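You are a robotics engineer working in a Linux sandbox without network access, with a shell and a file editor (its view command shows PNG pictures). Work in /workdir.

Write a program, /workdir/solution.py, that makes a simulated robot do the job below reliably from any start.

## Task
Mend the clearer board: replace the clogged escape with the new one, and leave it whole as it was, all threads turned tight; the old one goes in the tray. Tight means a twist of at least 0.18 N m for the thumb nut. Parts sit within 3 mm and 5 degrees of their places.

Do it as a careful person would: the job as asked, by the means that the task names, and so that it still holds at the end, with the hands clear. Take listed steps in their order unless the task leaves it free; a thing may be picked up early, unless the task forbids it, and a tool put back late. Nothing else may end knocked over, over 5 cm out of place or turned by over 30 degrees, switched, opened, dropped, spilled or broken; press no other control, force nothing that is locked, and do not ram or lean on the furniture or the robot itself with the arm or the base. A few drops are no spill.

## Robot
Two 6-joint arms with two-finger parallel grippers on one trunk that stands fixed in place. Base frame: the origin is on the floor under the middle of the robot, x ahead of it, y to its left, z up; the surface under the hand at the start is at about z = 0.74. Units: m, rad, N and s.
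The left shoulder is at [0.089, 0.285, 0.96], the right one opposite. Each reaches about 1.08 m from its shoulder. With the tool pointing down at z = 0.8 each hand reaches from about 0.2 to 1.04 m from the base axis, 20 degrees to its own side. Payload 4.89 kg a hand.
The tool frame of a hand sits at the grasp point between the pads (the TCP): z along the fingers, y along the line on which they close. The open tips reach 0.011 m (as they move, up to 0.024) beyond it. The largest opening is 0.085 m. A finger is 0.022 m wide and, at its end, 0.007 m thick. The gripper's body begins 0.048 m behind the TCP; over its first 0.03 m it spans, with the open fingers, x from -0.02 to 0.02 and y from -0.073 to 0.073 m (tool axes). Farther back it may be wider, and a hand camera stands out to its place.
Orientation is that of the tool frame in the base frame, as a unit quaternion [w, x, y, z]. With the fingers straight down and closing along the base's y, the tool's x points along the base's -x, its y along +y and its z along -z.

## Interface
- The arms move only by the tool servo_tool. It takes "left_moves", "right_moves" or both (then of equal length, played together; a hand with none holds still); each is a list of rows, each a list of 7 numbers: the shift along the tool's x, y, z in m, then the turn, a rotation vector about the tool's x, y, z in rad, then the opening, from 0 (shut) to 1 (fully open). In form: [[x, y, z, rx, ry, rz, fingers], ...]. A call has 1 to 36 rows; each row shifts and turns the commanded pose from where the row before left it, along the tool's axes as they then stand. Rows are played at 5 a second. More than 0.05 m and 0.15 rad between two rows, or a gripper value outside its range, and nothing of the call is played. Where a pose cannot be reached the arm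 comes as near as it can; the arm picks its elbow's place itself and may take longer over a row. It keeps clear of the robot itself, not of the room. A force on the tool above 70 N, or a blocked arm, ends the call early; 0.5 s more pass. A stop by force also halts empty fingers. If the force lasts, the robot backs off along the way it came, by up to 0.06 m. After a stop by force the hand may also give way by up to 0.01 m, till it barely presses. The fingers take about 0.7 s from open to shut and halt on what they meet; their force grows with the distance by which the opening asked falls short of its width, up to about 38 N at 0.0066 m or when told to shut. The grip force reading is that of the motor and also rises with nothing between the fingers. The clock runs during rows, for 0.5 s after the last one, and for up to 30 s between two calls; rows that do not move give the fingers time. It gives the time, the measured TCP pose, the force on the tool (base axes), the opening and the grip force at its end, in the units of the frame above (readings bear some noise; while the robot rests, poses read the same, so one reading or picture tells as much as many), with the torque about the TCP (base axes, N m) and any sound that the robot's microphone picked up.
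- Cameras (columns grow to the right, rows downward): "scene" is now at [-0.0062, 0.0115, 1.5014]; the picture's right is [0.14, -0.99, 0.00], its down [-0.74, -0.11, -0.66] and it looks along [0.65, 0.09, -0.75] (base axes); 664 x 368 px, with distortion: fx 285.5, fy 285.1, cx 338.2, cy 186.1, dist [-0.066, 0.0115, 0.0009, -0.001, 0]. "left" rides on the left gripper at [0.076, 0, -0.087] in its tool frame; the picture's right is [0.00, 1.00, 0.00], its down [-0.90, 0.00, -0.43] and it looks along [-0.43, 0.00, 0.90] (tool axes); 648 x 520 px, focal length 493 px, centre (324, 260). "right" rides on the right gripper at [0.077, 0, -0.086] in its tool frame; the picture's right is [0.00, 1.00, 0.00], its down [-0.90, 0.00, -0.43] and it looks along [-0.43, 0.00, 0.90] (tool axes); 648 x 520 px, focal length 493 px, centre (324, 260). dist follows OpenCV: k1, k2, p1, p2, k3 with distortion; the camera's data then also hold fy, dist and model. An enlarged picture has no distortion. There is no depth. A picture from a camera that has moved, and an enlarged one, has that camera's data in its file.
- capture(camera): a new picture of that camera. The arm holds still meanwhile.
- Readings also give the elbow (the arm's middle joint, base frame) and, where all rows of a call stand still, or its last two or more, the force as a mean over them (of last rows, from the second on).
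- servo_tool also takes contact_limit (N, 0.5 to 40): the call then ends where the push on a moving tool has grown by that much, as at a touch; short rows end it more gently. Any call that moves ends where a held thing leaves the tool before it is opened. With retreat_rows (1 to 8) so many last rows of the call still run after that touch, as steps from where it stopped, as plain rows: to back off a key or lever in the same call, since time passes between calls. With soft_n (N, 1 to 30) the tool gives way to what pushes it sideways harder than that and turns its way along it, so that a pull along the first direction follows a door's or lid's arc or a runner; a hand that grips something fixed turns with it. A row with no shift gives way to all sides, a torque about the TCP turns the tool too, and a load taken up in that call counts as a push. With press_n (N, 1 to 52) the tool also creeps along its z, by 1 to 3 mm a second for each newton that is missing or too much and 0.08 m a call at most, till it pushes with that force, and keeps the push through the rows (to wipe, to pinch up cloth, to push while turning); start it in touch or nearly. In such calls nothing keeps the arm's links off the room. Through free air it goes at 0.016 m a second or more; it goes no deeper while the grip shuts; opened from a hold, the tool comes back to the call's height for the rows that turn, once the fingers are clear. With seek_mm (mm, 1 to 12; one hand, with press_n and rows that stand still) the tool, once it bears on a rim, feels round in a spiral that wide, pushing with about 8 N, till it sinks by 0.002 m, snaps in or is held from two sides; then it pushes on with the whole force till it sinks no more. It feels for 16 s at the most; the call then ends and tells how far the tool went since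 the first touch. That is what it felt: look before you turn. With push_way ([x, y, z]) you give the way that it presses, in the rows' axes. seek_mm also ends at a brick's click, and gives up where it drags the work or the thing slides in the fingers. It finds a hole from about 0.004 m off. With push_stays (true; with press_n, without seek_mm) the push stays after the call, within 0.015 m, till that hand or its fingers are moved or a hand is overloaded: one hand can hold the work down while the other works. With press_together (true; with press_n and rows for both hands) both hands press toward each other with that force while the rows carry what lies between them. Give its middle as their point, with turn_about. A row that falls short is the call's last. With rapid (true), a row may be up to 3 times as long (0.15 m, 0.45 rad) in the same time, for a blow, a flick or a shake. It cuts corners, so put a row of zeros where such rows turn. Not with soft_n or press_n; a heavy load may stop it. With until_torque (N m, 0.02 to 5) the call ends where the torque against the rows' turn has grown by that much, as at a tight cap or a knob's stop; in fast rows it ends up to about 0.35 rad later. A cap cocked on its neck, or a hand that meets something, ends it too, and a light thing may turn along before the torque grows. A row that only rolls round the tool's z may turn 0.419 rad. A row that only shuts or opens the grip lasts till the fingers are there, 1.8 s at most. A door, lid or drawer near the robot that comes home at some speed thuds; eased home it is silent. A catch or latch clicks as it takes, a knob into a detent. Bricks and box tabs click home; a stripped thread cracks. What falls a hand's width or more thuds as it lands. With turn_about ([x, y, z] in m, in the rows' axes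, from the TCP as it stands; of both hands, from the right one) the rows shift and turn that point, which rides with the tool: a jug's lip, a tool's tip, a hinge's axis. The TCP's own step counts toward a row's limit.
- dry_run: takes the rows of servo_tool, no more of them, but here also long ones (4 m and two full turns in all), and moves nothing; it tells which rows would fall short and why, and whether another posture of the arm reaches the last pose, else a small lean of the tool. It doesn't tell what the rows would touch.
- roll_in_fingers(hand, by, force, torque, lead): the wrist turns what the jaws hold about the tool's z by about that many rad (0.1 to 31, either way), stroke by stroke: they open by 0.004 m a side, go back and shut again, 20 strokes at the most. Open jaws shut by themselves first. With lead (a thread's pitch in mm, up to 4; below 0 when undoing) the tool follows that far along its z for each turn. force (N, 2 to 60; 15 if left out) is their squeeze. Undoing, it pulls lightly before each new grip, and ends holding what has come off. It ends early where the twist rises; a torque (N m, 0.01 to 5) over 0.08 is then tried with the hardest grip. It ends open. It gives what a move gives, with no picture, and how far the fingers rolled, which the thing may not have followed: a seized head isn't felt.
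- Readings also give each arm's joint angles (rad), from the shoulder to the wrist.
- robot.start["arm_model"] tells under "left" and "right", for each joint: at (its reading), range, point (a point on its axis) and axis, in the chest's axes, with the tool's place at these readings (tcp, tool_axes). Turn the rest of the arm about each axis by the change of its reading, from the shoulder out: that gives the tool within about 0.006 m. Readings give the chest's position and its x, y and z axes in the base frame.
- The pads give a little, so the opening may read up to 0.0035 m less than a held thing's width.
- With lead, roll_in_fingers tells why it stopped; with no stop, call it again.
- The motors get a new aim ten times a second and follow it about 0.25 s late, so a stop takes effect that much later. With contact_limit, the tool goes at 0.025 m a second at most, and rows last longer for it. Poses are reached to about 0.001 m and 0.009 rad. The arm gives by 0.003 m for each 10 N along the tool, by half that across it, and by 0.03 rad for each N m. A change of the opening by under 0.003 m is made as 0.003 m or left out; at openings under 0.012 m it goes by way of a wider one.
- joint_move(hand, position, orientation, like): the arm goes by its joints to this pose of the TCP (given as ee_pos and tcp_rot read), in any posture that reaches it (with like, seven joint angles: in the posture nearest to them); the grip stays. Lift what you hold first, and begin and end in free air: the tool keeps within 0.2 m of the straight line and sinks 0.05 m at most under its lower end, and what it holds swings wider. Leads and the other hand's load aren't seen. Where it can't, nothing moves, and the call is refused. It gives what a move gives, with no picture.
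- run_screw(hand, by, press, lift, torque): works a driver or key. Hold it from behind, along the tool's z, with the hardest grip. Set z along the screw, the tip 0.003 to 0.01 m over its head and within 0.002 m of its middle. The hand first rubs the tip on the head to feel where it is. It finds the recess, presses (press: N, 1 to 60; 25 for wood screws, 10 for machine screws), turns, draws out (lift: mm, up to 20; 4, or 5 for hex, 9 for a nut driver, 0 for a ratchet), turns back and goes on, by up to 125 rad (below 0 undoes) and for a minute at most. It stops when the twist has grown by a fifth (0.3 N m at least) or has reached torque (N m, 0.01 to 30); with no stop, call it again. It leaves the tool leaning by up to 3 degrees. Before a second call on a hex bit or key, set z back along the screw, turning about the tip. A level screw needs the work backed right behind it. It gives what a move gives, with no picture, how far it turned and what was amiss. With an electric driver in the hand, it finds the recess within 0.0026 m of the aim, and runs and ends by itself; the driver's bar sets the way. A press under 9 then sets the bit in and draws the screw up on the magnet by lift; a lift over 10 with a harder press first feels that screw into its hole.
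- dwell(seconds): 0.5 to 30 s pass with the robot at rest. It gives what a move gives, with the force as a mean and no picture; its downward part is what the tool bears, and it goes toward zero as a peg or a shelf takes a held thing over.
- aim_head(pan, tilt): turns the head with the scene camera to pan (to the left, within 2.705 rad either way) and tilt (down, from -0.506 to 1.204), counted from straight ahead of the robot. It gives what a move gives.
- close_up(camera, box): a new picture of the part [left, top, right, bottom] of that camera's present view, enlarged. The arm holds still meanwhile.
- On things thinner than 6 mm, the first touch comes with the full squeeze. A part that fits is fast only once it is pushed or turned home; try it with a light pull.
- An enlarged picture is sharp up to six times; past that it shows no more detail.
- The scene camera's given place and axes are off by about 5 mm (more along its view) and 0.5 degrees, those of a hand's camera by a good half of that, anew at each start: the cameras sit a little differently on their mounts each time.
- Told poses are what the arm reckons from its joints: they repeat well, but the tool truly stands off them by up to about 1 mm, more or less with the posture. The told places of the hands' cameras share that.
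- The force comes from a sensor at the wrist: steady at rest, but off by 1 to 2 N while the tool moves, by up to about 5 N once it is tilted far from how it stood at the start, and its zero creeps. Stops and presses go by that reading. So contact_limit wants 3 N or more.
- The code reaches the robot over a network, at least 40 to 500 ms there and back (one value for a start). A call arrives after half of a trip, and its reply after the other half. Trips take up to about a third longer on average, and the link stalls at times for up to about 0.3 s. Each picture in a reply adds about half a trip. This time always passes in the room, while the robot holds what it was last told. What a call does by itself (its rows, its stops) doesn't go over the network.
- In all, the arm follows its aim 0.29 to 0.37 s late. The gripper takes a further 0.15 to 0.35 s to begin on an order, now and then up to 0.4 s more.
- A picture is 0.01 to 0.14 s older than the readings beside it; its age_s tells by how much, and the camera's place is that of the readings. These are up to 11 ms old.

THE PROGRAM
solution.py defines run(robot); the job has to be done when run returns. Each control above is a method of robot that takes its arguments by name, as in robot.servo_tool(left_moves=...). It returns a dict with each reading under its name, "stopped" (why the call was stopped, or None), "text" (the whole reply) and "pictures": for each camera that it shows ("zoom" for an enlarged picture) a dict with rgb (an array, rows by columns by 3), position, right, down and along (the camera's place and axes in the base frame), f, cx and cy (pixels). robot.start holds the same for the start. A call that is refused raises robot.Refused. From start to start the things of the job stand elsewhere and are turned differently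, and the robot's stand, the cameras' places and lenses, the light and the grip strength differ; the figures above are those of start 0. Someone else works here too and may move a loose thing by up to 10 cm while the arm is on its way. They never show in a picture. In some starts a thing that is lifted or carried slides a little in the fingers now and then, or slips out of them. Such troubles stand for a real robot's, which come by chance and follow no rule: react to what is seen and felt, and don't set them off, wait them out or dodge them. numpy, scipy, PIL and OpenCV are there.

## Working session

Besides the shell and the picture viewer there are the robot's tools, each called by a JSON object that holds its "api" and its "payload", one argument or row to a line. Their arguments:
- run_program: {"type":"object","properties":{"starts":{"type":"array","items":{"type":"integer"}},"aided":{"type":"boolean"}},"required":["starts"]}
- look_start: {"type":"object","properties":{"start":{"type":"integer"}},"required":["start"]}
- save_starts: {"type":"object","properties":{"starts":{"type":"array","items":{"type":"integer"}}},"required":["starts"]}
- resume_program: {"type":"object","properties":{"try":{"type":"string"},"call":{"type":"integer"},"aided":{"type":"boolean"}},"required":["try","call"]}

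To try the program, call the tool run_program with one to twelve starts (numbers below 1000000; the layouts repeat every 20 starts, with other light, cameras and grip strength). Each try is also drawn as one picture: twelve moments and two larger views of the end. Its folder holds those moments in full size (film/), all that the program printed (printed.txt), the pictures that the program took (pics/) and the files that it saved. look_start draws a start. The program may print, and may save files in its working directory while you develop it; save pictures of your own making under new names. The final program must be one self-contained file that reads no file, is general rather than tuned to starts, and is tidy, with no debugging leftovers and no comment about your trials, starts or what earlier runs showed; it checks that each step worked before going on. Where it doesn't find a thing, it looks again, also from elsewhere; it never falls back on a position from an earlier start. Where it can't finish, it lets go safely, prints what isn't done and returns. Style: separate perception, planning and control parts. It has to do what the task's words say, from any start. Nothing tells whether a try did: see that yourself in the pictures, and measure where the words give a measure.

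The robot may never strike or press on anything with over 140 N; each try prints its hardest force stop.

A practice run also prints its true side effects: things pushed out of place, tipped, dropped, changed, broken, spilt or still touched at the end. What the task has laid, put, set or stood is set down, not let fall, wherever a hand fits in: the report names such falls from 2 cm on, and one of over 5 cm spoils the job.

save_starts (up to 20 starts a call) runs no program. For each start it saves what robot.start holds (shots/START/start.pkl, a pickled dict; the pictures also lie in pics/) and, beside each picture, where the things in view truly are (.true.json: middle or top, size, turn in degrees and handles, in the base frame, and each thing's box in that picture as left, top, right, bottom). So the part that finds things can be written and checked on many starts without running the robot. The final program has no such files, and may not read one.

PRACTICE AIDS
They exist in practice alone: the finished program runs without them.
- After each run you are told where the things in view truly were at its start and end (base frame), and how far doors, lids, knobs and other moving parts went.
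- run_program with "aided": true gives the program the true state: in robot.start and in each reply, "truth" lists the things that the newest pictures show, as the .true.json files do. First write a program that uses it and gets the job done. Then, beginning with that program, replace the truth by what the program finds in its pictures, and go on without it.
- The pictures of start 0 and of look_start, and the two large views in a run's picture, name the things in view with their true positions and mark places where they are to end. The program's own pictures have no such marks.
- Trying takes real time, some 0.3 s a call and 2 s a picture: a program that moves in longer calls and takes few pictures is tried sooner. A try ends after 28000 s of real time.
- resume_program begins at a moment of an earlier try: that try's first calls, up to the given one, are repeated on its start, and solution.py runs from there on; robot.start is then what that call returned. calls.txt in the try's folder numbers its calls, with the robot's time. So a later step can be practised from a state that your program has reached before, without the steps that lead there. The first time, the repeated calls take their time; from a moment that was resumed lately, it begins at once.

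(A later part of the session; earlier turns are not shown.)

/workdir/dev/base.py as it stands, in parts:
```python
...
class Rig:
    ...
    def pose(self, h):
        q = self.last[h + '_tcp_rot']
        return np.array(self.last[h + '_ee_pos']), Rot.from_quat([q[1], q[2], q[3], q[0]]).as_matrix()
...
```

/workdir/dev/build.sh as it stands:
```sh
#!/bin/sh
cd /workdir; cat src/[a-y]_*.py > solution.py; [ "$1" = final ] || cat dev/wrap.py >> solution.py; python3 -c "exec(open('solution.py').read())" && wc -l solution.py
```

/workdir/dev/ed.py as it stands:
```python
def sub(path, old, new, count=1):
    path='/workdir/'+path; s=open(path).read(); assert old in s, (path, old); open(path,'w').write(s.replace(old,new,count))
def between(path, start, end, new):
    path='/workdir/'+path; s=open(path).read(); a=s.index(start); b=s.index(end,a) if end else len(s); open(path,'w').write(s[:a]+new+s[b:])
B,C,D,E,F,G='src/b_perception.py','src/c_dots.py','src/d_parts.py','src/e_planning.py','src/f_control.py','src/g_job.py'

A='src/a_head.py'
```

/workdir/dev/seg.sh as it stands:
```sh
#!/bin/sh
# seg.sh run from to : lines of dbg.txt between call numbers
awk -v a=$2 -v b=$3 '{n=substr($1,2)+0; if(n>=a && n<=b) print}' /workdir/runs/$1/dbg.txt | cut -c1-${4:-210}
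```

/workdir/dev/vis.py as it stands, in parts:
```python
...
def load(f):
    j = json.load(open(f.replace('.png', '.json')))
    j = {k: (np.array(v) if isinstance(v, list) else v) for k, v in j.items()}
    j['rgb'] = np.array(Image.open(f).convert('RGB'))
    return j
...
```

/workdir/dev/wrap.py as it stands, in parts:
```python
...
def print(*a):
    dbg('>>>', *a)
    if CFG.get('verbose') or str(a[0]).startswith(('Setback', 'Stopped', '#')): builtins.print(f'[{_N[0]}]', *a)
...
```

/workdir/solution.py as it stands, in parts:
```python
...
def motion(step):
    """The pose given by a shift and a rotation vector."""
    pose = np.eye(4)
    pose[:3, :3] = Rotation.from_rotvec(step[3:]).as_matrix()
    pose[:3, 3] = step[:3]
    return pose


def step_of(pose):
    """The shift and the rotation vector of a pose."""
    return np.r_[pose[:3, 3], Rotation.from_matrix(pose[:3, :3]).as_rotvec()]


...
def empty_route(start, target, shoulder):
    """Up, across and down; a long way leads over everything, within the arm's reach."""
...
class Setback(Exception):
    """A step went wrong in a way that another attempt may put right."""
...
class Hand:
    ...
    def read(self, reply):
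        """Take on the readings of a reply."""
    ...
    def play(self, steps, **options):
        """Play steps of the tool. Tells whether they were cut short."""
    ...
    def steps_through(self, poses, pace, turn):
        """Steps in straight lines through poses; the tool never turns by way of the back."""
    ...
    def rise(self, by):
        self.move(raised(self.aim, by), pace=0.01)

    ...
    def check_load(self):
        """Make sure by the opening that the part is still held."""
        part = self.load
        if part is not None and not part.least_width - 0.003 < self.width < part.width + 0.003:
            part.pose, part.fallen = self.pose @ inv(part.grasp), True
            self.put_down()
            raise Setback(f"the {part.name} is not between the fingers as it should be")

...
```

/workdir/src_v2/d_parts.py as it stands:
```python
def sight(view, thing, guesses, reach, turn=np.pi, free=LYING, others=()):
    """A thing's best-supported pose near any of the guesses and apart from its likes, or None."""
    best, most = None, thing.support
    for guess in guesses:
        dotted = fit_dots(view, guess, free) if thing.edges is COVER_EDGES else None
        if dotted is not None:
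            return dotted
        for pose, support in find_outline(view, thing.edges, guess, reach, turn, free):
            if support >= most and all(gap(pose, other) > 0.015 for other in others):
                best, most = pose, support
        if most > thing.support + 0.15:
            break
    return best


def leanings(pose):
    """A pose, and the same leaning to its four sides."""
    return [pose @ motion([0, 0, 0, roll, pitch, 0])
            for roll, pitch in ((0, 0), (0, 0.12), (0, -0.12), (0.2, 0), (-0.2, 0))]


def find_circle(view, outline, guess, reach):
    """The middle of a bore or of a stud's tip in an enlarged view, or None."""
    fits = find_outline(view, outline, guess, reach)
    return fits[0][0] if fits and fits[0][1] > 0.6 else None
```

{"api": "run_program", "payload": {
  "starts": [234],
  "aided": true
}}

```text
start 234: the program ran to its end; ended at 879 s after 430 calls; force stops 0; side effects: none; picture: runs/028_start234/film.png
truly, at the start (base frame, m): clearer board middle [0.763, 0.132, 0.761], turned -98.0 degrees; new escape middle [0.662, 0.443, 0.748], turned -12.0 degrees; perforated cover middle [0.763, 0.132, 0.778], turned -98.0 degrees; thumb nut middle [0.77, 0.182, 0.78], turned -98.0 degrees; thumb nut middle [0.756, 0.083, 0.78], turned -98.0 degrees; clogged escape middle [0.763, 0.132, 0.762], turned -98.0 degrees; tray top [0.671, -0.233, 0.744], turned -84.0 degrees; tray middle [0.671, -0.233, 0.756], turned -84.0 degrees
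truly, at the end (base frame, m): clearer board middle [0.764, 0.131, 0.761], turned -98.0 degrees; new escape middle [0.765, 0.131, 0.762], turned -98.0 degrees; perforated cover middle [0.764, 0.131, 0.778], turned -97.0 degrees; thumb nut middle [0.771, 0.181, 0.78], turned 9.0 degrees; thumb nut middle [0.757, 0.081, 0.78], turned -28.0 degrees; clogged escape middle [0.671, -0.234, 0.752], turned -174.0 degrees; tray top [0.671, -0.233, 0.744], turned -84.0 degrees; separator middle [0.725, -0.711, 0.792], turned 0.0 degrees; separator middle [0.725, -0.746, 0.792], turned 0.0 degrees; separator middle [0.725, -0.779, 0.792], turned 0.0 degrees; comb section middle [0.569, -0.892, 0.794], turned -92.0 degrees; comb section middle [0.651, -0.892, 0.794], turned -87.0 degrees; comb section middle [0.733, -0.892, 0.794], turned -91.0 degrees
[353] Setback: the right hand did not get where it was sent
```

```bash
cd /workdir; dev/seg.sh 028_start234 346 372 260 | head -50; python3 - <<'EOF'
import pickle,numpy as np
np.set_printoptions(precision=3,suppress=True,linewidth=200)
L=pickle.load(open('/workdir/runs/028_start234/log.pkl','rb'))
for e in L:
    if e[1]=='servo_tool' and 'right_moves' in e[2] and e[0]>60:
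        r=e[3]
        if r['stopped'] or 'press_n' in e[2] or 340<e[0]<375: print(e[0],len(e[2]['right_moves']),np.array(r['right_ee_pos']),'Lq',r['left_joint angles'],'Lel',r['left_elbow'],'Rel',r['right_elbow'],(r['stopped'] or '')[:300])
EOF
```

```text
[346]    l t680 13 rows {'contact_limit': 4.0} [757.6  81.8 804.3] j7 2.66 F [-0.1, -0.6, 0.9] Tz 0.02 w 0.026 43.0 stopped in row 12 (left hand): TOUCH 
[346] lower ('right nut', -5.4)
[347]    l t685 19 rows {'press_n': 4} [757.7  81.7 803. ] j7 -2.85 F [0.2, 0.0, 3.2] Tz 0.04 w 0.026 43.1  
[348]    l t686 3 rows  [757.7  81.7 803. ] j7 -2.852 F [0.7, -0.4, -2.5] Tz -0.01 w 0.026 42.9  
[349]    l t688 3 rows  [757.7  81.7 803. ] j7 -2.852 F [0.1, -0.3, 2.9] Tz 0.0 w 0.026 42.8  
[350]    l t689 1 rows  [757.7  81.5 801.9] j7 -2.852 F [0.4, -0.6, 0.6] Tz 0.02 w 0.0384 0.0  
[351]    l t692 14 rows  [757.9  81.5 804.7] j7 2.855 F [0.5, -0.2, -0.2] Tz 0.01 w 0.0384 0.1  
[352]    l t694 1 rows  [757.8  81.3 804.8] j7 2.857 F [0.6, -0.4, -0.1] Tz 0.02 w 0.026 43.3  
[353]    r t699 23 rows  [630.8 -76.4 796.1] j7 -0.559 F [0.2, -0.4, -0.5] Tz 0.0 w 0.0 34.8  
[353] >>> Setback: the right hand did not get where it was sent
[354]    r t704 23 rows  [ 501.4 -602.  1051.4] j7 -0.674 F [0.1, -0.1, -0.8] Tz -0.01 w 0.0 34.8  
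[355]    l t706 1 rows  [757.8  81.3 804.8] j7 2.857 F [0.3, -1.0, -0.2] Tz 0.01 w 0.0376 0.1  
[356]    l t708 5 rows  [758.   81.4 834.3] j7 2.857 F [-0.3, -0.4, -0.2] Tz -0.01 w 0.0376 0.1  
[357]    l t714 29 rows  [ 708.5  139.3 1044.5] j7 0.094 F [0.9, -0.9, 0.3] Tz 0.02 w 0.0376 0.1  
[358]    TRUE [('clearer', 0.764, 0.131, 0.761, -98.0, 0), ('new esc', 0.765, 0.131, 0.762, -98.0, 0), ('thumb n', 0.757, 0.082, 0.785, 57.0, 0), ('thumb n', 0.771, 0.181, 0.78, 9.0, 0)]
[358]   sight board 1 (761.6 131.6 764.0 | 83.0 tilt 0.0) -> (762.2 131.2 764.0 | 82.4 tilt 0.0) [[0.92, 0.78, 0.78]]
[359]    l t716 1 rows  [ 708.5  139.3 1044.5] j7 0.094 F [0.9, -0.8, 0.0] Tz 0.01 w 0.0408 0.0  
[360]    l t719 11 rows  [780.3 129.  852.4] j7 0.072 F [0.3, -0.2, 0.2] Tz 0.01 w 0.0408 0.1  
[361]   sight cover 1 (762.2 131.2 772.0 | 82.4 tilt 0.0) -> (762.4 131.3 772.0 | 83.0 tilt 0.0) []
[362]    l t721 6 rows  [779.1 129.3 872.6] j7 0.082 F [-0.1, -0.1, -0.1] Tz 0.0 w 0.0408 0.0  
[364]    l t723 6 rows  [778.1 127.9 872.9] j7 0.096 F [0.8, -0.6, -0.4] Tz 0.01 w 0.0408 0.0  
[366]    l t725 8 rows  [766.2  29.  873. ] j7 0.22 F [0.4, -0.2, 0.0] Tz 0.01 w 0.0408 0.1  
[367] between ('(755.7 81.4 791.3 | -25.2 tilt 0.0)', 'TILT 1')
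[368]    l t727 1 rows  [766.2  29.  873. ] j7 0.22 F [0.5, -0.3, -0.2] Tz 0.0 w 0.0336 0.1  
[369]    l t728 3 rows  [757.2  81.5 834.2] j7 0.159 F [-0.2, -0.4, 0.0] Tz 0.01 w 0.0336 0.0  
[370]    l t731 9 rows {'contact_limit': 4.0} [757.3  81.6 803.4] j7 0.15 F [0.5, -0.4, 0.6] Tz 0.01 w 0.0336 0.1  
[371]    r t736 23 rows  [633.5 -75.9 809. ] j7 -0.557 F [0.2, -0.7, 0.2] Tz 0.02 w 0.0 34.8  
[372]    r t740 16 rows {'contact_limit': 4.0} [633.9 -75.8 786.5] j7 -0.557 F [-0.5, -0.7, 0.0] Tz 0.02 w 0.0 34.4 stopped in row 14 (right hand): TOUCH 
62 15 [ 0.628 -0.073  0.787] Lq [0.143, 0.806, 0.0, 1.34, 2.147, 1.569, 0.009] Lel [0.3619, 0.369, 1.2541] Rel [0.3051, -0.3239, 1.2942] stopped in row 14 (right hand): the force on the tool changed by as much as was asked; the commanded pose now lies on the row's line, as far along as the tool got
63 8 [ 0.628 -0.073  0.786] Lq [0.143, 0.806, 0.0, 1.34, 2.147, 1.569, 0.009] Lel [0.3619, 0.369, 1.2541] Rel [0.3051, -0.3239, 1.2942] 
127 12 [ 0.628 -0.072  0.787] Lq [0.278, 0.86, 0.0, 1.234, 2.094, 1.571, 0.141] Lel [0.368, 0.3251, 1.237] Rel [0.306, -0.324, 1.2928] stopped in row 11 (right hand): the force on the tool changed by as much as was asked; the commanded pose now lies on the row's line, as far along as the tool got
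128 8 [ 0.628 -0.072  0.786] Lq [0.278, 0.86, 0.0, 1.234, 2.094, 1.571, 0.141] Lel [0.368, 0.3251, 1.237] Rel [0.306, -0.324, 1.2928] 
211 31 [ 0.671 -0.234  0.767] Lq [-0.674, -0.059, 0.0, 1.868, 1.806, 1.567, -0.672] Lel [0.0439, 0.399, 1.384] Rel [0.317, -0.3911, 1.297] stopped in row 27 (right hand): the force on the tool changed by as much as was asked; the commanded pose now lies on the row's line, as far along as the tool got
293 16 [ 0.629 -0.072  0.787] Lq [0.143, 0.803, 0.0, 1.33, 2.136, 1.569, 2.847] Lel [0.361, 0.3691, 1.2549] Rel [0.3061, -0.3239, 1.293] stopped in row 14 (right hand): the force on the tool changed by as much as was asked; the commanded pose now lies on the row's line, as far along as the tool got
294 8 [ 0.628 -0.072  0.787] Lq [0.143, 0.803, 0.0, 1.33, 2.136, 1.569, 2.847] Lel [0.3622, 0.3692, 1.2549] Rel [0.3061, -0.3239, 1.293] 
353 23 [ 0.631 -0.076  0.796] Lq [0.278, 0.86, 0.0, 1.216, 2.072, 1.569, 2.857] Lel [0.3681, 0.3251, 1.2367] Rel [0.3021, -0.3269, 1.2969] 
354 23 [ 0.501 -0.602  1.051] Lq [0.278, 0.86, 0.0, 1.216, 2.072, 1.571, 2.857] Lel [0.3681, 0.3251, 1.2367] Rel [0.046, -0.3999, 1.3842] 
371 23 [ 0.633 -0.076  0.809] Lq [0.279, 0.859, 0.0, 1.223, 2.082, 1.571, 0.15] Lel [0.367, 0.325, 1.238] Rel [0.297, -0.329, 1.301] 
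372 16 [ 0.634 -0.076  0.786] Lq [0.279, 0.859, 0.0, 1.223, 2.082, 1.571, 0.15] Lel [0.367, 0.325, 1.238] Rel [0.3081, -0.3248, 1.2921] stopped in row 14 (right hand): the force on the tool changed by as much as was asked; the commanded pose now lies on the row's line, as far along as the tool got
373 8 [ 0.634 -0.076  0.786] Lq [0.279, 0.859, 0.0, 1.223, 2.082, 1.571, 0.15] Lel [0.367, 0.325, 1.238] Rel [0.3081, -0.3248, 1.2921] 
397 12 [ 0.631 -0.076  0.787] Lq [0.276, 0.857, 0.0, 1.23, 2.093, 1.564, 2.848] Lel [0.3669, 0.3259, 1.2379] Rel [0.307, -0.3262, 1.293] stopped in row 10 (right hand): the force on the tool changed by as much as was asked; the commanded pose now lies on the row's line, as far along as the tool got
398 8 [ 0.631 -0.076  0.786] Lq [0.276, 0.859, 0.0, 1.23, 2.093, 1.564, 2.848] Lel [0.368, 0.3259, 1.2381] Rel [0.307, -0.3252, 1.2929] 
```

```bash
cd /workdir; for r in 028_start234 024_start13 023_start4; do echo $r; grep -E '^\[[0-9]+\] +r ' runs/$r/dbg.txt | grep -E -B2 -A1 'push_stays' | cut -c1-110 | grep -v '^--'; done | head -60
```

```text
028_start234
[61]    r t99 23 rows  [628.7 -73.2 808.3] j7 -0.541 F [-0.3, -0.1, -0.2] Tz 0.01 w 0.0 34.4  
[62]    r t102 15 rows {'contact_limit': 4.0} [628.1 -73.3 786.6] j7 -0.541 F [-0.3, 0.0, 0.1] Tz 0.0 w 0.0 34
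[63]    r t104 8 rows {'press_n': 20.0, 'push_stays': True} [628.1 -73.3 786.5] j7 -0.541 F [-5.7, -2.8, 20.2]
[67]    r t117 23 rows  [ 502.7 -603.1 1039.8] j7 -0.682 F [0.4, -0.1, -0.5] Tz -0.01 w 0.0 34.5  
[126]    r t235 23 rows  [627.5 -72.5 801.6] j7 -0.546 F [0.0, -0.7, -0.1] Tz 0.0 w 0.0 34.6  
[127]    r t238 12 rows {'contact_limit': 4.0} [628.  -72.4 786.6] j7 -0.546 F [-0.5, 0.3, 0.4] Tz 0.01 w 0.0 
[128]    r t240 8 rows {'press_n': 20.0, 'push_stays': True} [628.  -72.4 786.5] j7 -0.546 F [-5.8, -2.5, 20.2
[132]    r t252 23 rows  [ 498.8 -601.4 1041.2] j7 -0.679 F [-0.7, 0.1, -0.9] Tz -0.01 w 0.0 34.0  
[292]    r t560 23 rows  [628.  -71.9 809.2] j7 -0.543 F [0.3, -0.2, -0.3] Tz 0.0 w 0.0 34.5  
[293]    r t564 16 rows {'contact_limit': 4.0} [628.6 -71.9 786.7] j7 -0.543 F [0.8, -0.4, 0.0] Tz 0.01 w 0.0 
[294]    r t566 8 rows {'press_n': 20.0, 'push_stays': True} [628.5 -71.8 786.6] j7 -0.541 F [-1.9, -2.5, 19.5
[325]    r t645 23 rows  [ 502.3 -602.2 1041. ] j7 -0.668 F [0.4, -0.4, -0.5] Tz 0.01 w 0.0 33.9  
[371]    r t736 23 rows  [633.5 -75.9 809. ] j7 -0.557 F [0.2, -0.7, 0.2] Tz 0.02 w 0.0 34.8  
[372]    r t740 16 rows {'contact_limit': 4.0} [633.9 -75.8 786.5] j7 -0.557 F [-0.5, -0.7, 0.0] Tz 0.02 w 0.0
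[373]    r t742 8 rows {'press_n': 20.0, 'push_stays': True} [633.9 -75.9 786.4] j7 -0.557 F [-5.9, -1.0, 19.5
[377]    r t754 23 rows  [ 501.9 -601.5 1042.8] j7 -0.675 F [0.2, -0.5, -0.9] Tz 0.0 w 0.0 34.4  
[396]    r t788 23 rows  [630.3 -77.  800.7] j7 -0.562 F [0.2, -0.8, -0.6] Tz 0.01 w 0.0 34.5  
[397]    r t791 12 rows {'contact_limit': 4.0} [631.5 -76.2 786.6] j7 -0.562 F [0.5, -0.9, -0.6] Tz 0.01 w 0.0
[398]    r t793 8 rows {'press_n': 20.0, 'push_stays': True} [631.4 -76.2 786.5] j7 -0.562 F [-6.1, -3.8, 21.9
[430]    r t879 23 rows  [ 501.7 -602.4 1040.5] j7 -0.675 F [0.5, 0.2, 0.2] Tz 0.0 w 0.0 34.8  
024_start13
[87]    r t146 22 rows  [561.2 -90.1 808.5] j7 -0.691 F [-0.1, 0.2, 0.8] Tz 0.01 w 0.0 33.3  
[88]    r t150 16 rows {'contact_limit': 4.0} [561.5 -89.8 786.9] j7 -0.691 F [-0.5, 0.6, 1.1] Tz 0.01 w 0.0 3
[89]    r t153 8 rows {'press_n': 20.0, 'push_stays': True} [561.5 -89.8 786.8] j7 -0.691 F [-5.3, -2.0, 19.8]
[93]    r t166 22 rows  [ 503.7 -599.  1042.5] j7 -0.668 F [0.0, 0.7, -0.2] Tz 0.01 w 0.0 32.8  
[171]    r t331 22 rows  [561.4 -90.3 800.3] j7 -0.696 F [-0.2, 0.5, 0.1] Tz 0.01 w 0.0 33.4  
[172]    r t333 12 rows {'contact_limit': 4.0} [561.8 -90.3 786.8] j7 -0.698 F [-0.2, 1.0, 1.4] Tz 0.02 w 0.0 
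[173]    r t336 8 rows {'press_n': 20.0, 'push_stays': True} [561.7 -90.4 786.7] j7 -0.698 F [-5.0, -1.7, 20.0
[177]    r t350 22 rows  [ 505.4 -598.2 1043.8] j7 -0.67 F [-0.1, 0.7, -0.1] Tz 0.03 w 0.0 33.2  
[414]    r t876 22 rows  [561.5 -90.6 808.3] j7 -0.696 F [0.1, 1.4, 0.3] Tz 0.02 w 0.0 33.1  
[415]    r t879 16 rows {'contact_limit': 4.0} [562.  -90.5 786.9] j7 -0.696 F [0.6, 1.3, 0.7] Tz 0.02 w 0.0 3
[416]    r t882 8 rows {'press_n': 20.0, 'push_stays': True} [561.8 -90.6 786.8] j7 -0.696 F [-4.6, -1.4, 19.4
[448]    r t969 22 rows  [ 501.7 -599.8 1040.8] j7 -0.675 F [0.8, 1.5, 0.5] Tz -0.02 w 0.0 33.0  
[477]    r t1031 22 rows  [561.4 -90.8 800.5] j7 -0.702 F [0.1, 1.3, 0.2] Tz 0.02 w 0.0 33.6  
[478]    r t1034 12 rows {'contact_limit': 4.0} [561.5 -91.8 786.9] j7 -0.703 F [0.5, 1.4, 0.7] Tz -0.01 w 0.0
[479]    r t1037 8 rows {'press_n': 20.0, 'push_stays': True} [561.5 -91.8 786.8] j7 -0.702 F [-4.8, -1.0, 19.
[513]    r t1133 22 rows  [ 503.  -598.2 1042.4] j7 -0.67 F [0.3, 1.5, -0.2] Tz 0.01 w 0.0 33.2  
023_start4
[70]    r t109 20 rows  [ 534.8 -187.6  808.2] j7 -0.888 F [0.5, 0.0, -0.1] Tz 0.02 w 0.0 27.7  
[71]    r t112 16 rows {'contact_limit': 4.0} [ 535.4 -187.4  786.8] j7 -0.888 F [1.0, 0.3, 0.7] Tz 0.0 w 0.0 
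[72]    r t115 8 rows {'press_n': 20.0, 'push_stays': True} [ 535.4 -187.4  786.7] j7 -0.888 F [-3.4, -1.7, 18
[76]    r t127 20 rows  [ 500.2 -600.7 1042.5] j7 -0.674 F [0.5, 0.5, -0.1] Tz 0.0 w 0.0 27.5  
[135]    r t257 20 rows  [ 534.8 -187.3  801.1] j7 -0.894 F [0.5, -0.4, 0.7] Tz 0.0 w 0.0 27.4  
[136]    r t259 12 rows {'contact_limit': 4.0} [ 535.1 -187.5  786.4] j7 -0.894 F [1.0, -0.1, 0.6] Tz 0.0 w 0.
[137]    r t262 8 rows {'press_n': 20.0, 'push_stays': True} [ 535.1 -187.4  786.3] j7 -0.894 F [-3.5, -1.5, 1
[141]    r t274 20 rows  [ 499.3 -599.5 1043.1] j7 -0.672 F [0.9, 0.2, 0.1] Tz -0.02 w 0.0 27.6  
[343]    r t698 20 rows  [ 534.6 -188.8  806.7] j7 -0.902 F [0.5, 0.2, 0.2] Tz 0.0 w 0.0 28.1  
[344]    r t701 15 rows {'contact_limit': 4.0} [ 534.7 -188.7  786.7] j7 -0.901 F [0.6, 0.2, 0.3] Tz -0.01 w 0
[345]    r t704 8 rows {'press_n': 20.0, 'push_stays': True} [ 534.7 -188.7  786.6] j7 -0.901 F [-4.2, -1.2, 1
[380]    r t787 20 rows  [ 500.9 -600.1 1041.6] j7 -0.667 F [0.1, 0.3, -0.3] Tz 0.0 w 0.0 27.5  
[409]    r t840 20 rows  [ 537.9 -190.5  799.3] j7 -0.906 F [0.9, 0.0, 0.2] Tz 0.0 w 0.0 28.3  
[410]    r t843 11 rows {'contact_limit': 4.0} [ 536.9 -190.   786.6] j7 -0.913 F [0.0, 0.0, 0.4] Tz 0.01 w 0.
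[411]    r t845 8 rows {'press_n': 20.0, 'push_stays': True} [ 536.9 -190.   786.6] j7 -0.913 F [-4.7, -1.5, 1
[447]    r t931 20 rows  [ 500.8 -600.4 1042. ] j7 -0.674 F [0.9, 0.4, 0.1] Tz 0.0 w 0.0 27.5  
```

```bash
cd /workdir; cat > /tmp/e5.py <<'EOF'
exec(open('/workdir/dev/ed.py').read())
between(F, '    def move(self, *poses', '    def rise(self, by)', '''    def glide(self, poses, pace=0.045):
        """Go through poses, and take on where the tool has got to. Tells whether that was cut short."""
        stopped = self.play(self.steps_through(poses, pace, 0.14))
        miss = step_of(inv(self.aim) @ self.pose)
        small = norm(miss[:3]) < 0.002 and norm(miss[3:]) < 0.02
        self.aim = self.aim @ motion(0.3 * miss) if small else self.pose
        return stopped

    def move(self, *poses, pace=0.045, exact=True):
        """Go through poses in free air, and make sure that it worked."""
        stopped = self.glide(poses, pace)
        self.check_load()
        if stopped or (exact and norm(self.pose[:3, 3] - poses[-1][:3, 3]) > 0.01):
            raise Setback(f"the {self.side} hand did not get where it was sent")

    def travel(self, target, exact=True):
        self.move(*empty_route(self.aim, target, self.shoulder), exact=exact)

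    def go_home(self):
        if norm(self.pose[:3, 3] - self.home[:3, 3]) > 0.02:
            self.glide(empty_route(self.aim, self.home, self.shoulder))

''')
EOF
python3 /tmp/e5.py; dev/build.sh final; awk 'length>110' solution.py; grep -n 'open(\|truth\|pickle\|/workdir' solution.py; cp solution.py final_v5.py
```

```text
1524 solution.py
```

{"api": "run_program", "payload": {
  "starts": [334,321,324,327,330,332]
}}

```text
start 334: the program ran to its end; ended at 982 s after 403 calls; force stops 0; side effects: none; picture: runs/029_start334/film.png
truly, at the start (base frame, m): clearer board middle [0.763, 0.132, 0.761], turned -98.0 degrees; new escape middle [0.662, 0.443, 0.748], turned -12.0 degrees; perforated cover middle [0.763, 0.132, 0.778], turned -98.0 degrees; thumb nut middle [0.77, 0.182, 0.78], turned -98.0 degrees; thumb nut middle [0.756, 0.083, 0.78], turned -98.0 degrees; clogged escape middle [0.763, 0.132, 0.762], turned -98.0 degrees; tray top [0.671, -0.233, 0.744], turned -84.0 degrees; tray middle [0.671, -0.233, 0.756], turned -84.0 degrees
truly, at the end (base frame, m): clearer board middle [0.763, 0.133, 0.761], turned -98.0 degrees; new escape middle [0.763, 0.134, 0.762], turned -98.0 degrees; perforated cover middle [0.763, 0.134, 0.778], turned -98.0 degrees; thumb nut middle [0.769, 0.183, 0.78], turned 3.0 degrees; thumb nut middle [0.756, 0.084, 0.78], turned 0.0 degrees; clogged escape middle [0.671, -0.235, 0.752], turned -174.0 degrees; tray top [0.671, -0.233, 0.744], turned -84.0 degrees; separator middle [0.725, -0.711, 0.792], turned 0.0 degrees; separator middle [0.725, -0.746, 0.792], turned 0.0 degrees; separator middle [0.725, -0.779, 0.792], turned 0.0 degrees; comb section middle [0.569,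 -0.892, 0.794], turned -92.0 degrees; comb section middle [0.651, -0.892, 0.794], turned -87.0 degrees; comb section middle [0.733, -0.892, 0.794], turned -91.0 degrees
gauging the right hand's camera
gauging the left hand's camera
undoing the left nut
undoing the right nut
taking off the cover
putting the clogged escape in the tray
fitting the new escape
fitting the cover
tightening the left nut
The left nut is tight, at 0.37 N m.
tightening the right nut
The right nut is tight, at 0.34 N m.

start 321: the program ran to its end; ended at 1024 s after 404 calls; force stops 0; side effects: none; picture: runs/029_start321/film.png
truly, at the start (base frame, m): clearer board middle [0.588, -0.074, 0.761], turned -83.0 degrees; new escape middle [0.666, 0.347, 0.748], turned 171.0 degrees; perforated cover middle [0.588, -0.074, 0.778], turned -83.0 degrees; thumb nut middle [0.581, -0.025, 0.78], turned -83.0 degrees; thumb nut middle [0.594, -0.124, 0.78], turned -83.0 degrees; clogged escape middle [0.588, -0.074, 0.762], turned -83.0 degrees; tray top [0.544, -0.436, 0.744], turned -96.0 degrees; tray middle [0.544, -0.436, 0.756], turned -96.0 degrees; leaflet middle [0.9, -0.186, 0.873], turned -83.0 degrees
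truly, at the end (base frame, m): clearer board middle [0.586, -0.074, 0.761], turned -82.0 degrees; new escape middle [0.587, -0.074, 0.762], turned 98.0 degrees; perforated cover middle [0.587, -0.074, 0.778], turned -83.0 degrees; thumb nut middle [0.579, -0.024, 0.78], turned -9.0 degrees; thumb nut middle [0.593, -0.123, 0.78], turned 9.0 degrees; clogged escape middle [0.546, -0.438, 0.752], turned 174.0 degrees; tray top [0.544, -0.436, 0.744], turned -96.0 degrees; tray middle [0.544, -0.436, 0.756], turned -96.0 degrees
gauging the right hand's camera
gauging the left hand's camera
undoing the left nut
undoing the right nut
taking off the cover
putting the clogged escape in the tray
fitting the new escape
fitting the cover
tightening the left nut
The left nut is tight, at 0.35 N m.
tightening the right nut
The right nut is tight, at 0.36 N m.

start 324: the program ran to its end; ended at 807 s after 413 calls; force stops 0; side effects: none; picture: runs/029_start324/film.png
truly, at the start (base frame, m): clearer board middle [0.624, 0.041, 0.761], turned -86.0 degrees; new escape middle [0.681, 0.405, 0.748], turned 8.0 degrees; perforated cover middle [0.624, 0.041, 0.778], turned -86.0 degrees; thumb nut middle [0.62, 0.091, 0.78], turned -86.0 degrees; thumb nut middle [0.627, -0.009, 0.78], turned -86.0 degrees; clogged escape middle [0.624, 0.041, 0.762], turned -86.0 degrees; tray top [0.526, -0.325, 0.744], turned -104.0 degrees; tray middle [0.526, -0.325, 0.756], turned -104.0 degrees
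truly, at the end (base frame, m): clearer board middle [0.625, 0.039, 0.761], turned -85.0 degrees; new escape middle [0.625, 0.039, 0.762], turned -85.0 degrees; perforated cover middle [0.625, 0.04, 0.778], turned -85.0 degrees; thumb nut middle [0.621, 0.089, 0.78], turned -16.0 degrees; thumb nut middle [0.629, -0.01, 0.78], turned -4.0 degrees; clogged escape middle [0.527, -0.325, 0.752], turned 166.0 degrees; tray top [0.526, -0.325, 0.744], turned -104.0 degrees; separator middle [0.625, -0.811, 0.792], turned 0.0 degrees; separator middle [0.625, -0.846, 0.792], turned 0.0 degrees; separator middle [0.625, -0.879, 0.792], turned 0.0 degrees; tray middle [0.526, -0.325, 0.756], turned -104.0 degrees
gauging the right hand's camera
gauging the left hand's camera
undoing the left nut
undoing the right nut
taking off the cover
putting the clogged escape in the tray
fitting the new escape
fitting the cover
tightening the left nut
The left nut is tight, at 0.37 N m.
tightening the right nut
The right nut is tight, at 0.37 N m.

start 327: the program ran to its end; ended at 830 s after 399 calls; force stops 0; side effects: none; picture: runs/029_start327/film.png
truly, at the start (base frame, m): clearer board middle [0.703, 0.122, 0.761], turned -95.0 degrees; new escape middle [0.636, 0.43, 0.748], turned 15.0 degrees; perforated cover middle [0.703, 0.122, 0.778], turned -95.0 degrees; thumb nut middle [0.708, 0.172, 0.78], turned -95.0 degrees; thumb nut middle [0.699, 0.073, 0.78], turned -95.0 degrees; clogged escape middle [0.703, 0.122, 0.762], turned -95.0 degrees; tray top [0.707, -0.236, 0.744], turned -111.0 degrees; tray middle [0.707, -0.236, 0.756], turned -111.0 degrees
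truly, at the end (base frame, m): clearer board middle [0.702, 0.123, 0.761], turned -95.0 degrees; new escape middle [0.703, 0.122, 0.762], turned -95.0 degrees; perforated cover middle [0.702, 0.122, 0.778], turned -95.0 degrees; thumb nut middle [0.707, 0.172, 0.78], turned 12.0 degrees; thumb nut middle [0.698, 0.073, 0.78], turned -2.0 degrees; clogged escape middle [0.708, -0.237, 0.752], turned 160.0 degrees; tray top [0.707, -0.236, 0.744], turned -111.0 degrees; separator middle [0.675, -0.711, 0.792], turned 0.0 degrees; separator middle [0.675, -0.746, 0.792], turned 0.0 degrees; separator middle [0.675, -0.779, 0.792], turned 0.0 degrees; comb section middle [0.519, -0.892, 0.794], turned -92.0 degrees; comb section middle [0.601, -0.892, 0.794], turned -87.0 degrees; comb section middle [0.683, -0.892, 0.794], turned -91.0 degrees
gauging the right hand's camera
gauging the left hand's camera
undoing the left nut
undoing the right nut
taking off the cover
putting the clogged escape in the tray
fitting the new escape
Setback: the new escape is not between the fingers as it should be
fitting the cover
tightening the left nut
The left nut is tight, at 0.40 N m.
tightening the right nut
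The right nut is tight, at 0.35 N m.

start 330: the program ran to its end; ended at 946 s after 419 calls; force stops 0; side effects: none; picture: runs/029_start330/film.png
truly, at the start (base frame, m): clearer board middle [0.544, 0.019, 0.761], turned -84.0 degrees; new escape middle [0.57, 0.343, 0.748], turned 149.0 degrees; perforated cover middle [0.544, 0.019, 0.778], turned -84.0 degrees; thumb nut middle [0.539, 0.069, 0.78], turned -84.0 degrees; thumb nut middle [0.548, -0.031, 0.78], turned -84.0 degrees; clogged escape middle [0.544, 0.019, 0.762], turned -84.0 degrees; tray top [0.56, -0.33, 0.744], turned -103.0 degrees; tray middle [0.56, -0.33, 0.756], turned -103.0 degrees
truly, at the end (base frame, m): clearer board middle [0.543, 0.019, 0.761], turned -84.0 degrees; new escape middle [0.543, 0.019, 0.762], turned 97.0 degrees; perforated cover middle [0.543, 0.02, 0.778], turned -84.0 degrees; thumb nut middle [0.538, 0.069, 0.78], turned 19.0 degrees; thumb nut middle [0.548, -0.031, 0.78], turned 7.0 degrees; clogged escape middle [0.559, -0.331, 0.752], turned 168.0 degrees; tray top [0.56, -0.33, 0.744], turned -103.0 degrees; separator middle [0.625, -0.811, 0.792], turned 0.0 degrees; separator middle [0.625, -0.846, 0.792], turned 0.0 degrees; separator middle [0.625, -0.879, 0.792], turned 0.0 degrees; tray middle [0.56, -0.33, 0.756], turned -103.0 degrees
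gauging the right hand's camera
gauging the left hand's camera
undoing the left nut
undoing the right nut
taking off the cover
putting the clogged escape in the tray
fitting the new escape
fitting the cover
tightening the left nut
The left nut is tight, at 0.33 N m.
tightening the right nut
The right nut is tight, at 0.32 N m.

start 332: the program ran to its end; ended at 805 s after 409 calls; force stops 0; side effects: none; picture: runs/029_start332/film.png
truly, at the start (base frame, m): clearer board middle [0.705, 0.031, 0.761], turned -80.0 degrees; new escape middle [0.684, 0.468, 0.748], turned 79.0 degrees; perforated cover middle [0.705, 0.031, 0.778], turned -80.0 degrees; thumb nut middle [0.696, 0.081, 0.78], turned -80.0 degrees; thumb nut middle [0.713, -0.018, 0.78], turned -80.0 degrees; clogged escape middle [0.705, 0.031, 0.762], turned -80.0 degrees; tray top [0.783, -0.332, 0.744], turned -94.0 degrees; tray middle [0.783, -0.332, 0.756], turned -94.0 degrees
truly, at the end (base frame, m): clearer board middle [0.705, 0.032, 0.761], turned -80.0 degrees; new escape middle [0.704, 0.031, 0.762], turned 100.0 degrees; perforated cover middle [0.705, 0.031, 0.778], turned -81.0 degrees; thumb nut middle [0.696, 0.081, 0.78], turned 27.0 degrees; thumb nut middle [0.714, -0.018, 0.78], turned 22.0 degrees; clogged escape middle [0.784, -0.333, 0.752], turned 177.0 degrees; tray top [0.783, -0.332, 0.744], turned -94.0 degrees; separator middle [0.725, -0.811, 0.792], turned 0.0 degrees; separator middle [0.725, -0.846, 0.792], turned 0.0 degrees; separator middle [0.725, -0.879, 0.792], turned 0.0 degrees
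gauging the right hand's camera
gauging the left hand's camera
undoing the left nut
undoing the right nut
taking off the cover
putting the clogged escape in the tray
fitting the new escape
fitting the cover
tightening the left nut
The left nut is tight, at 0.32 N m.
tightening the right nut
The right nut is tight, at 0.34 N m.
```

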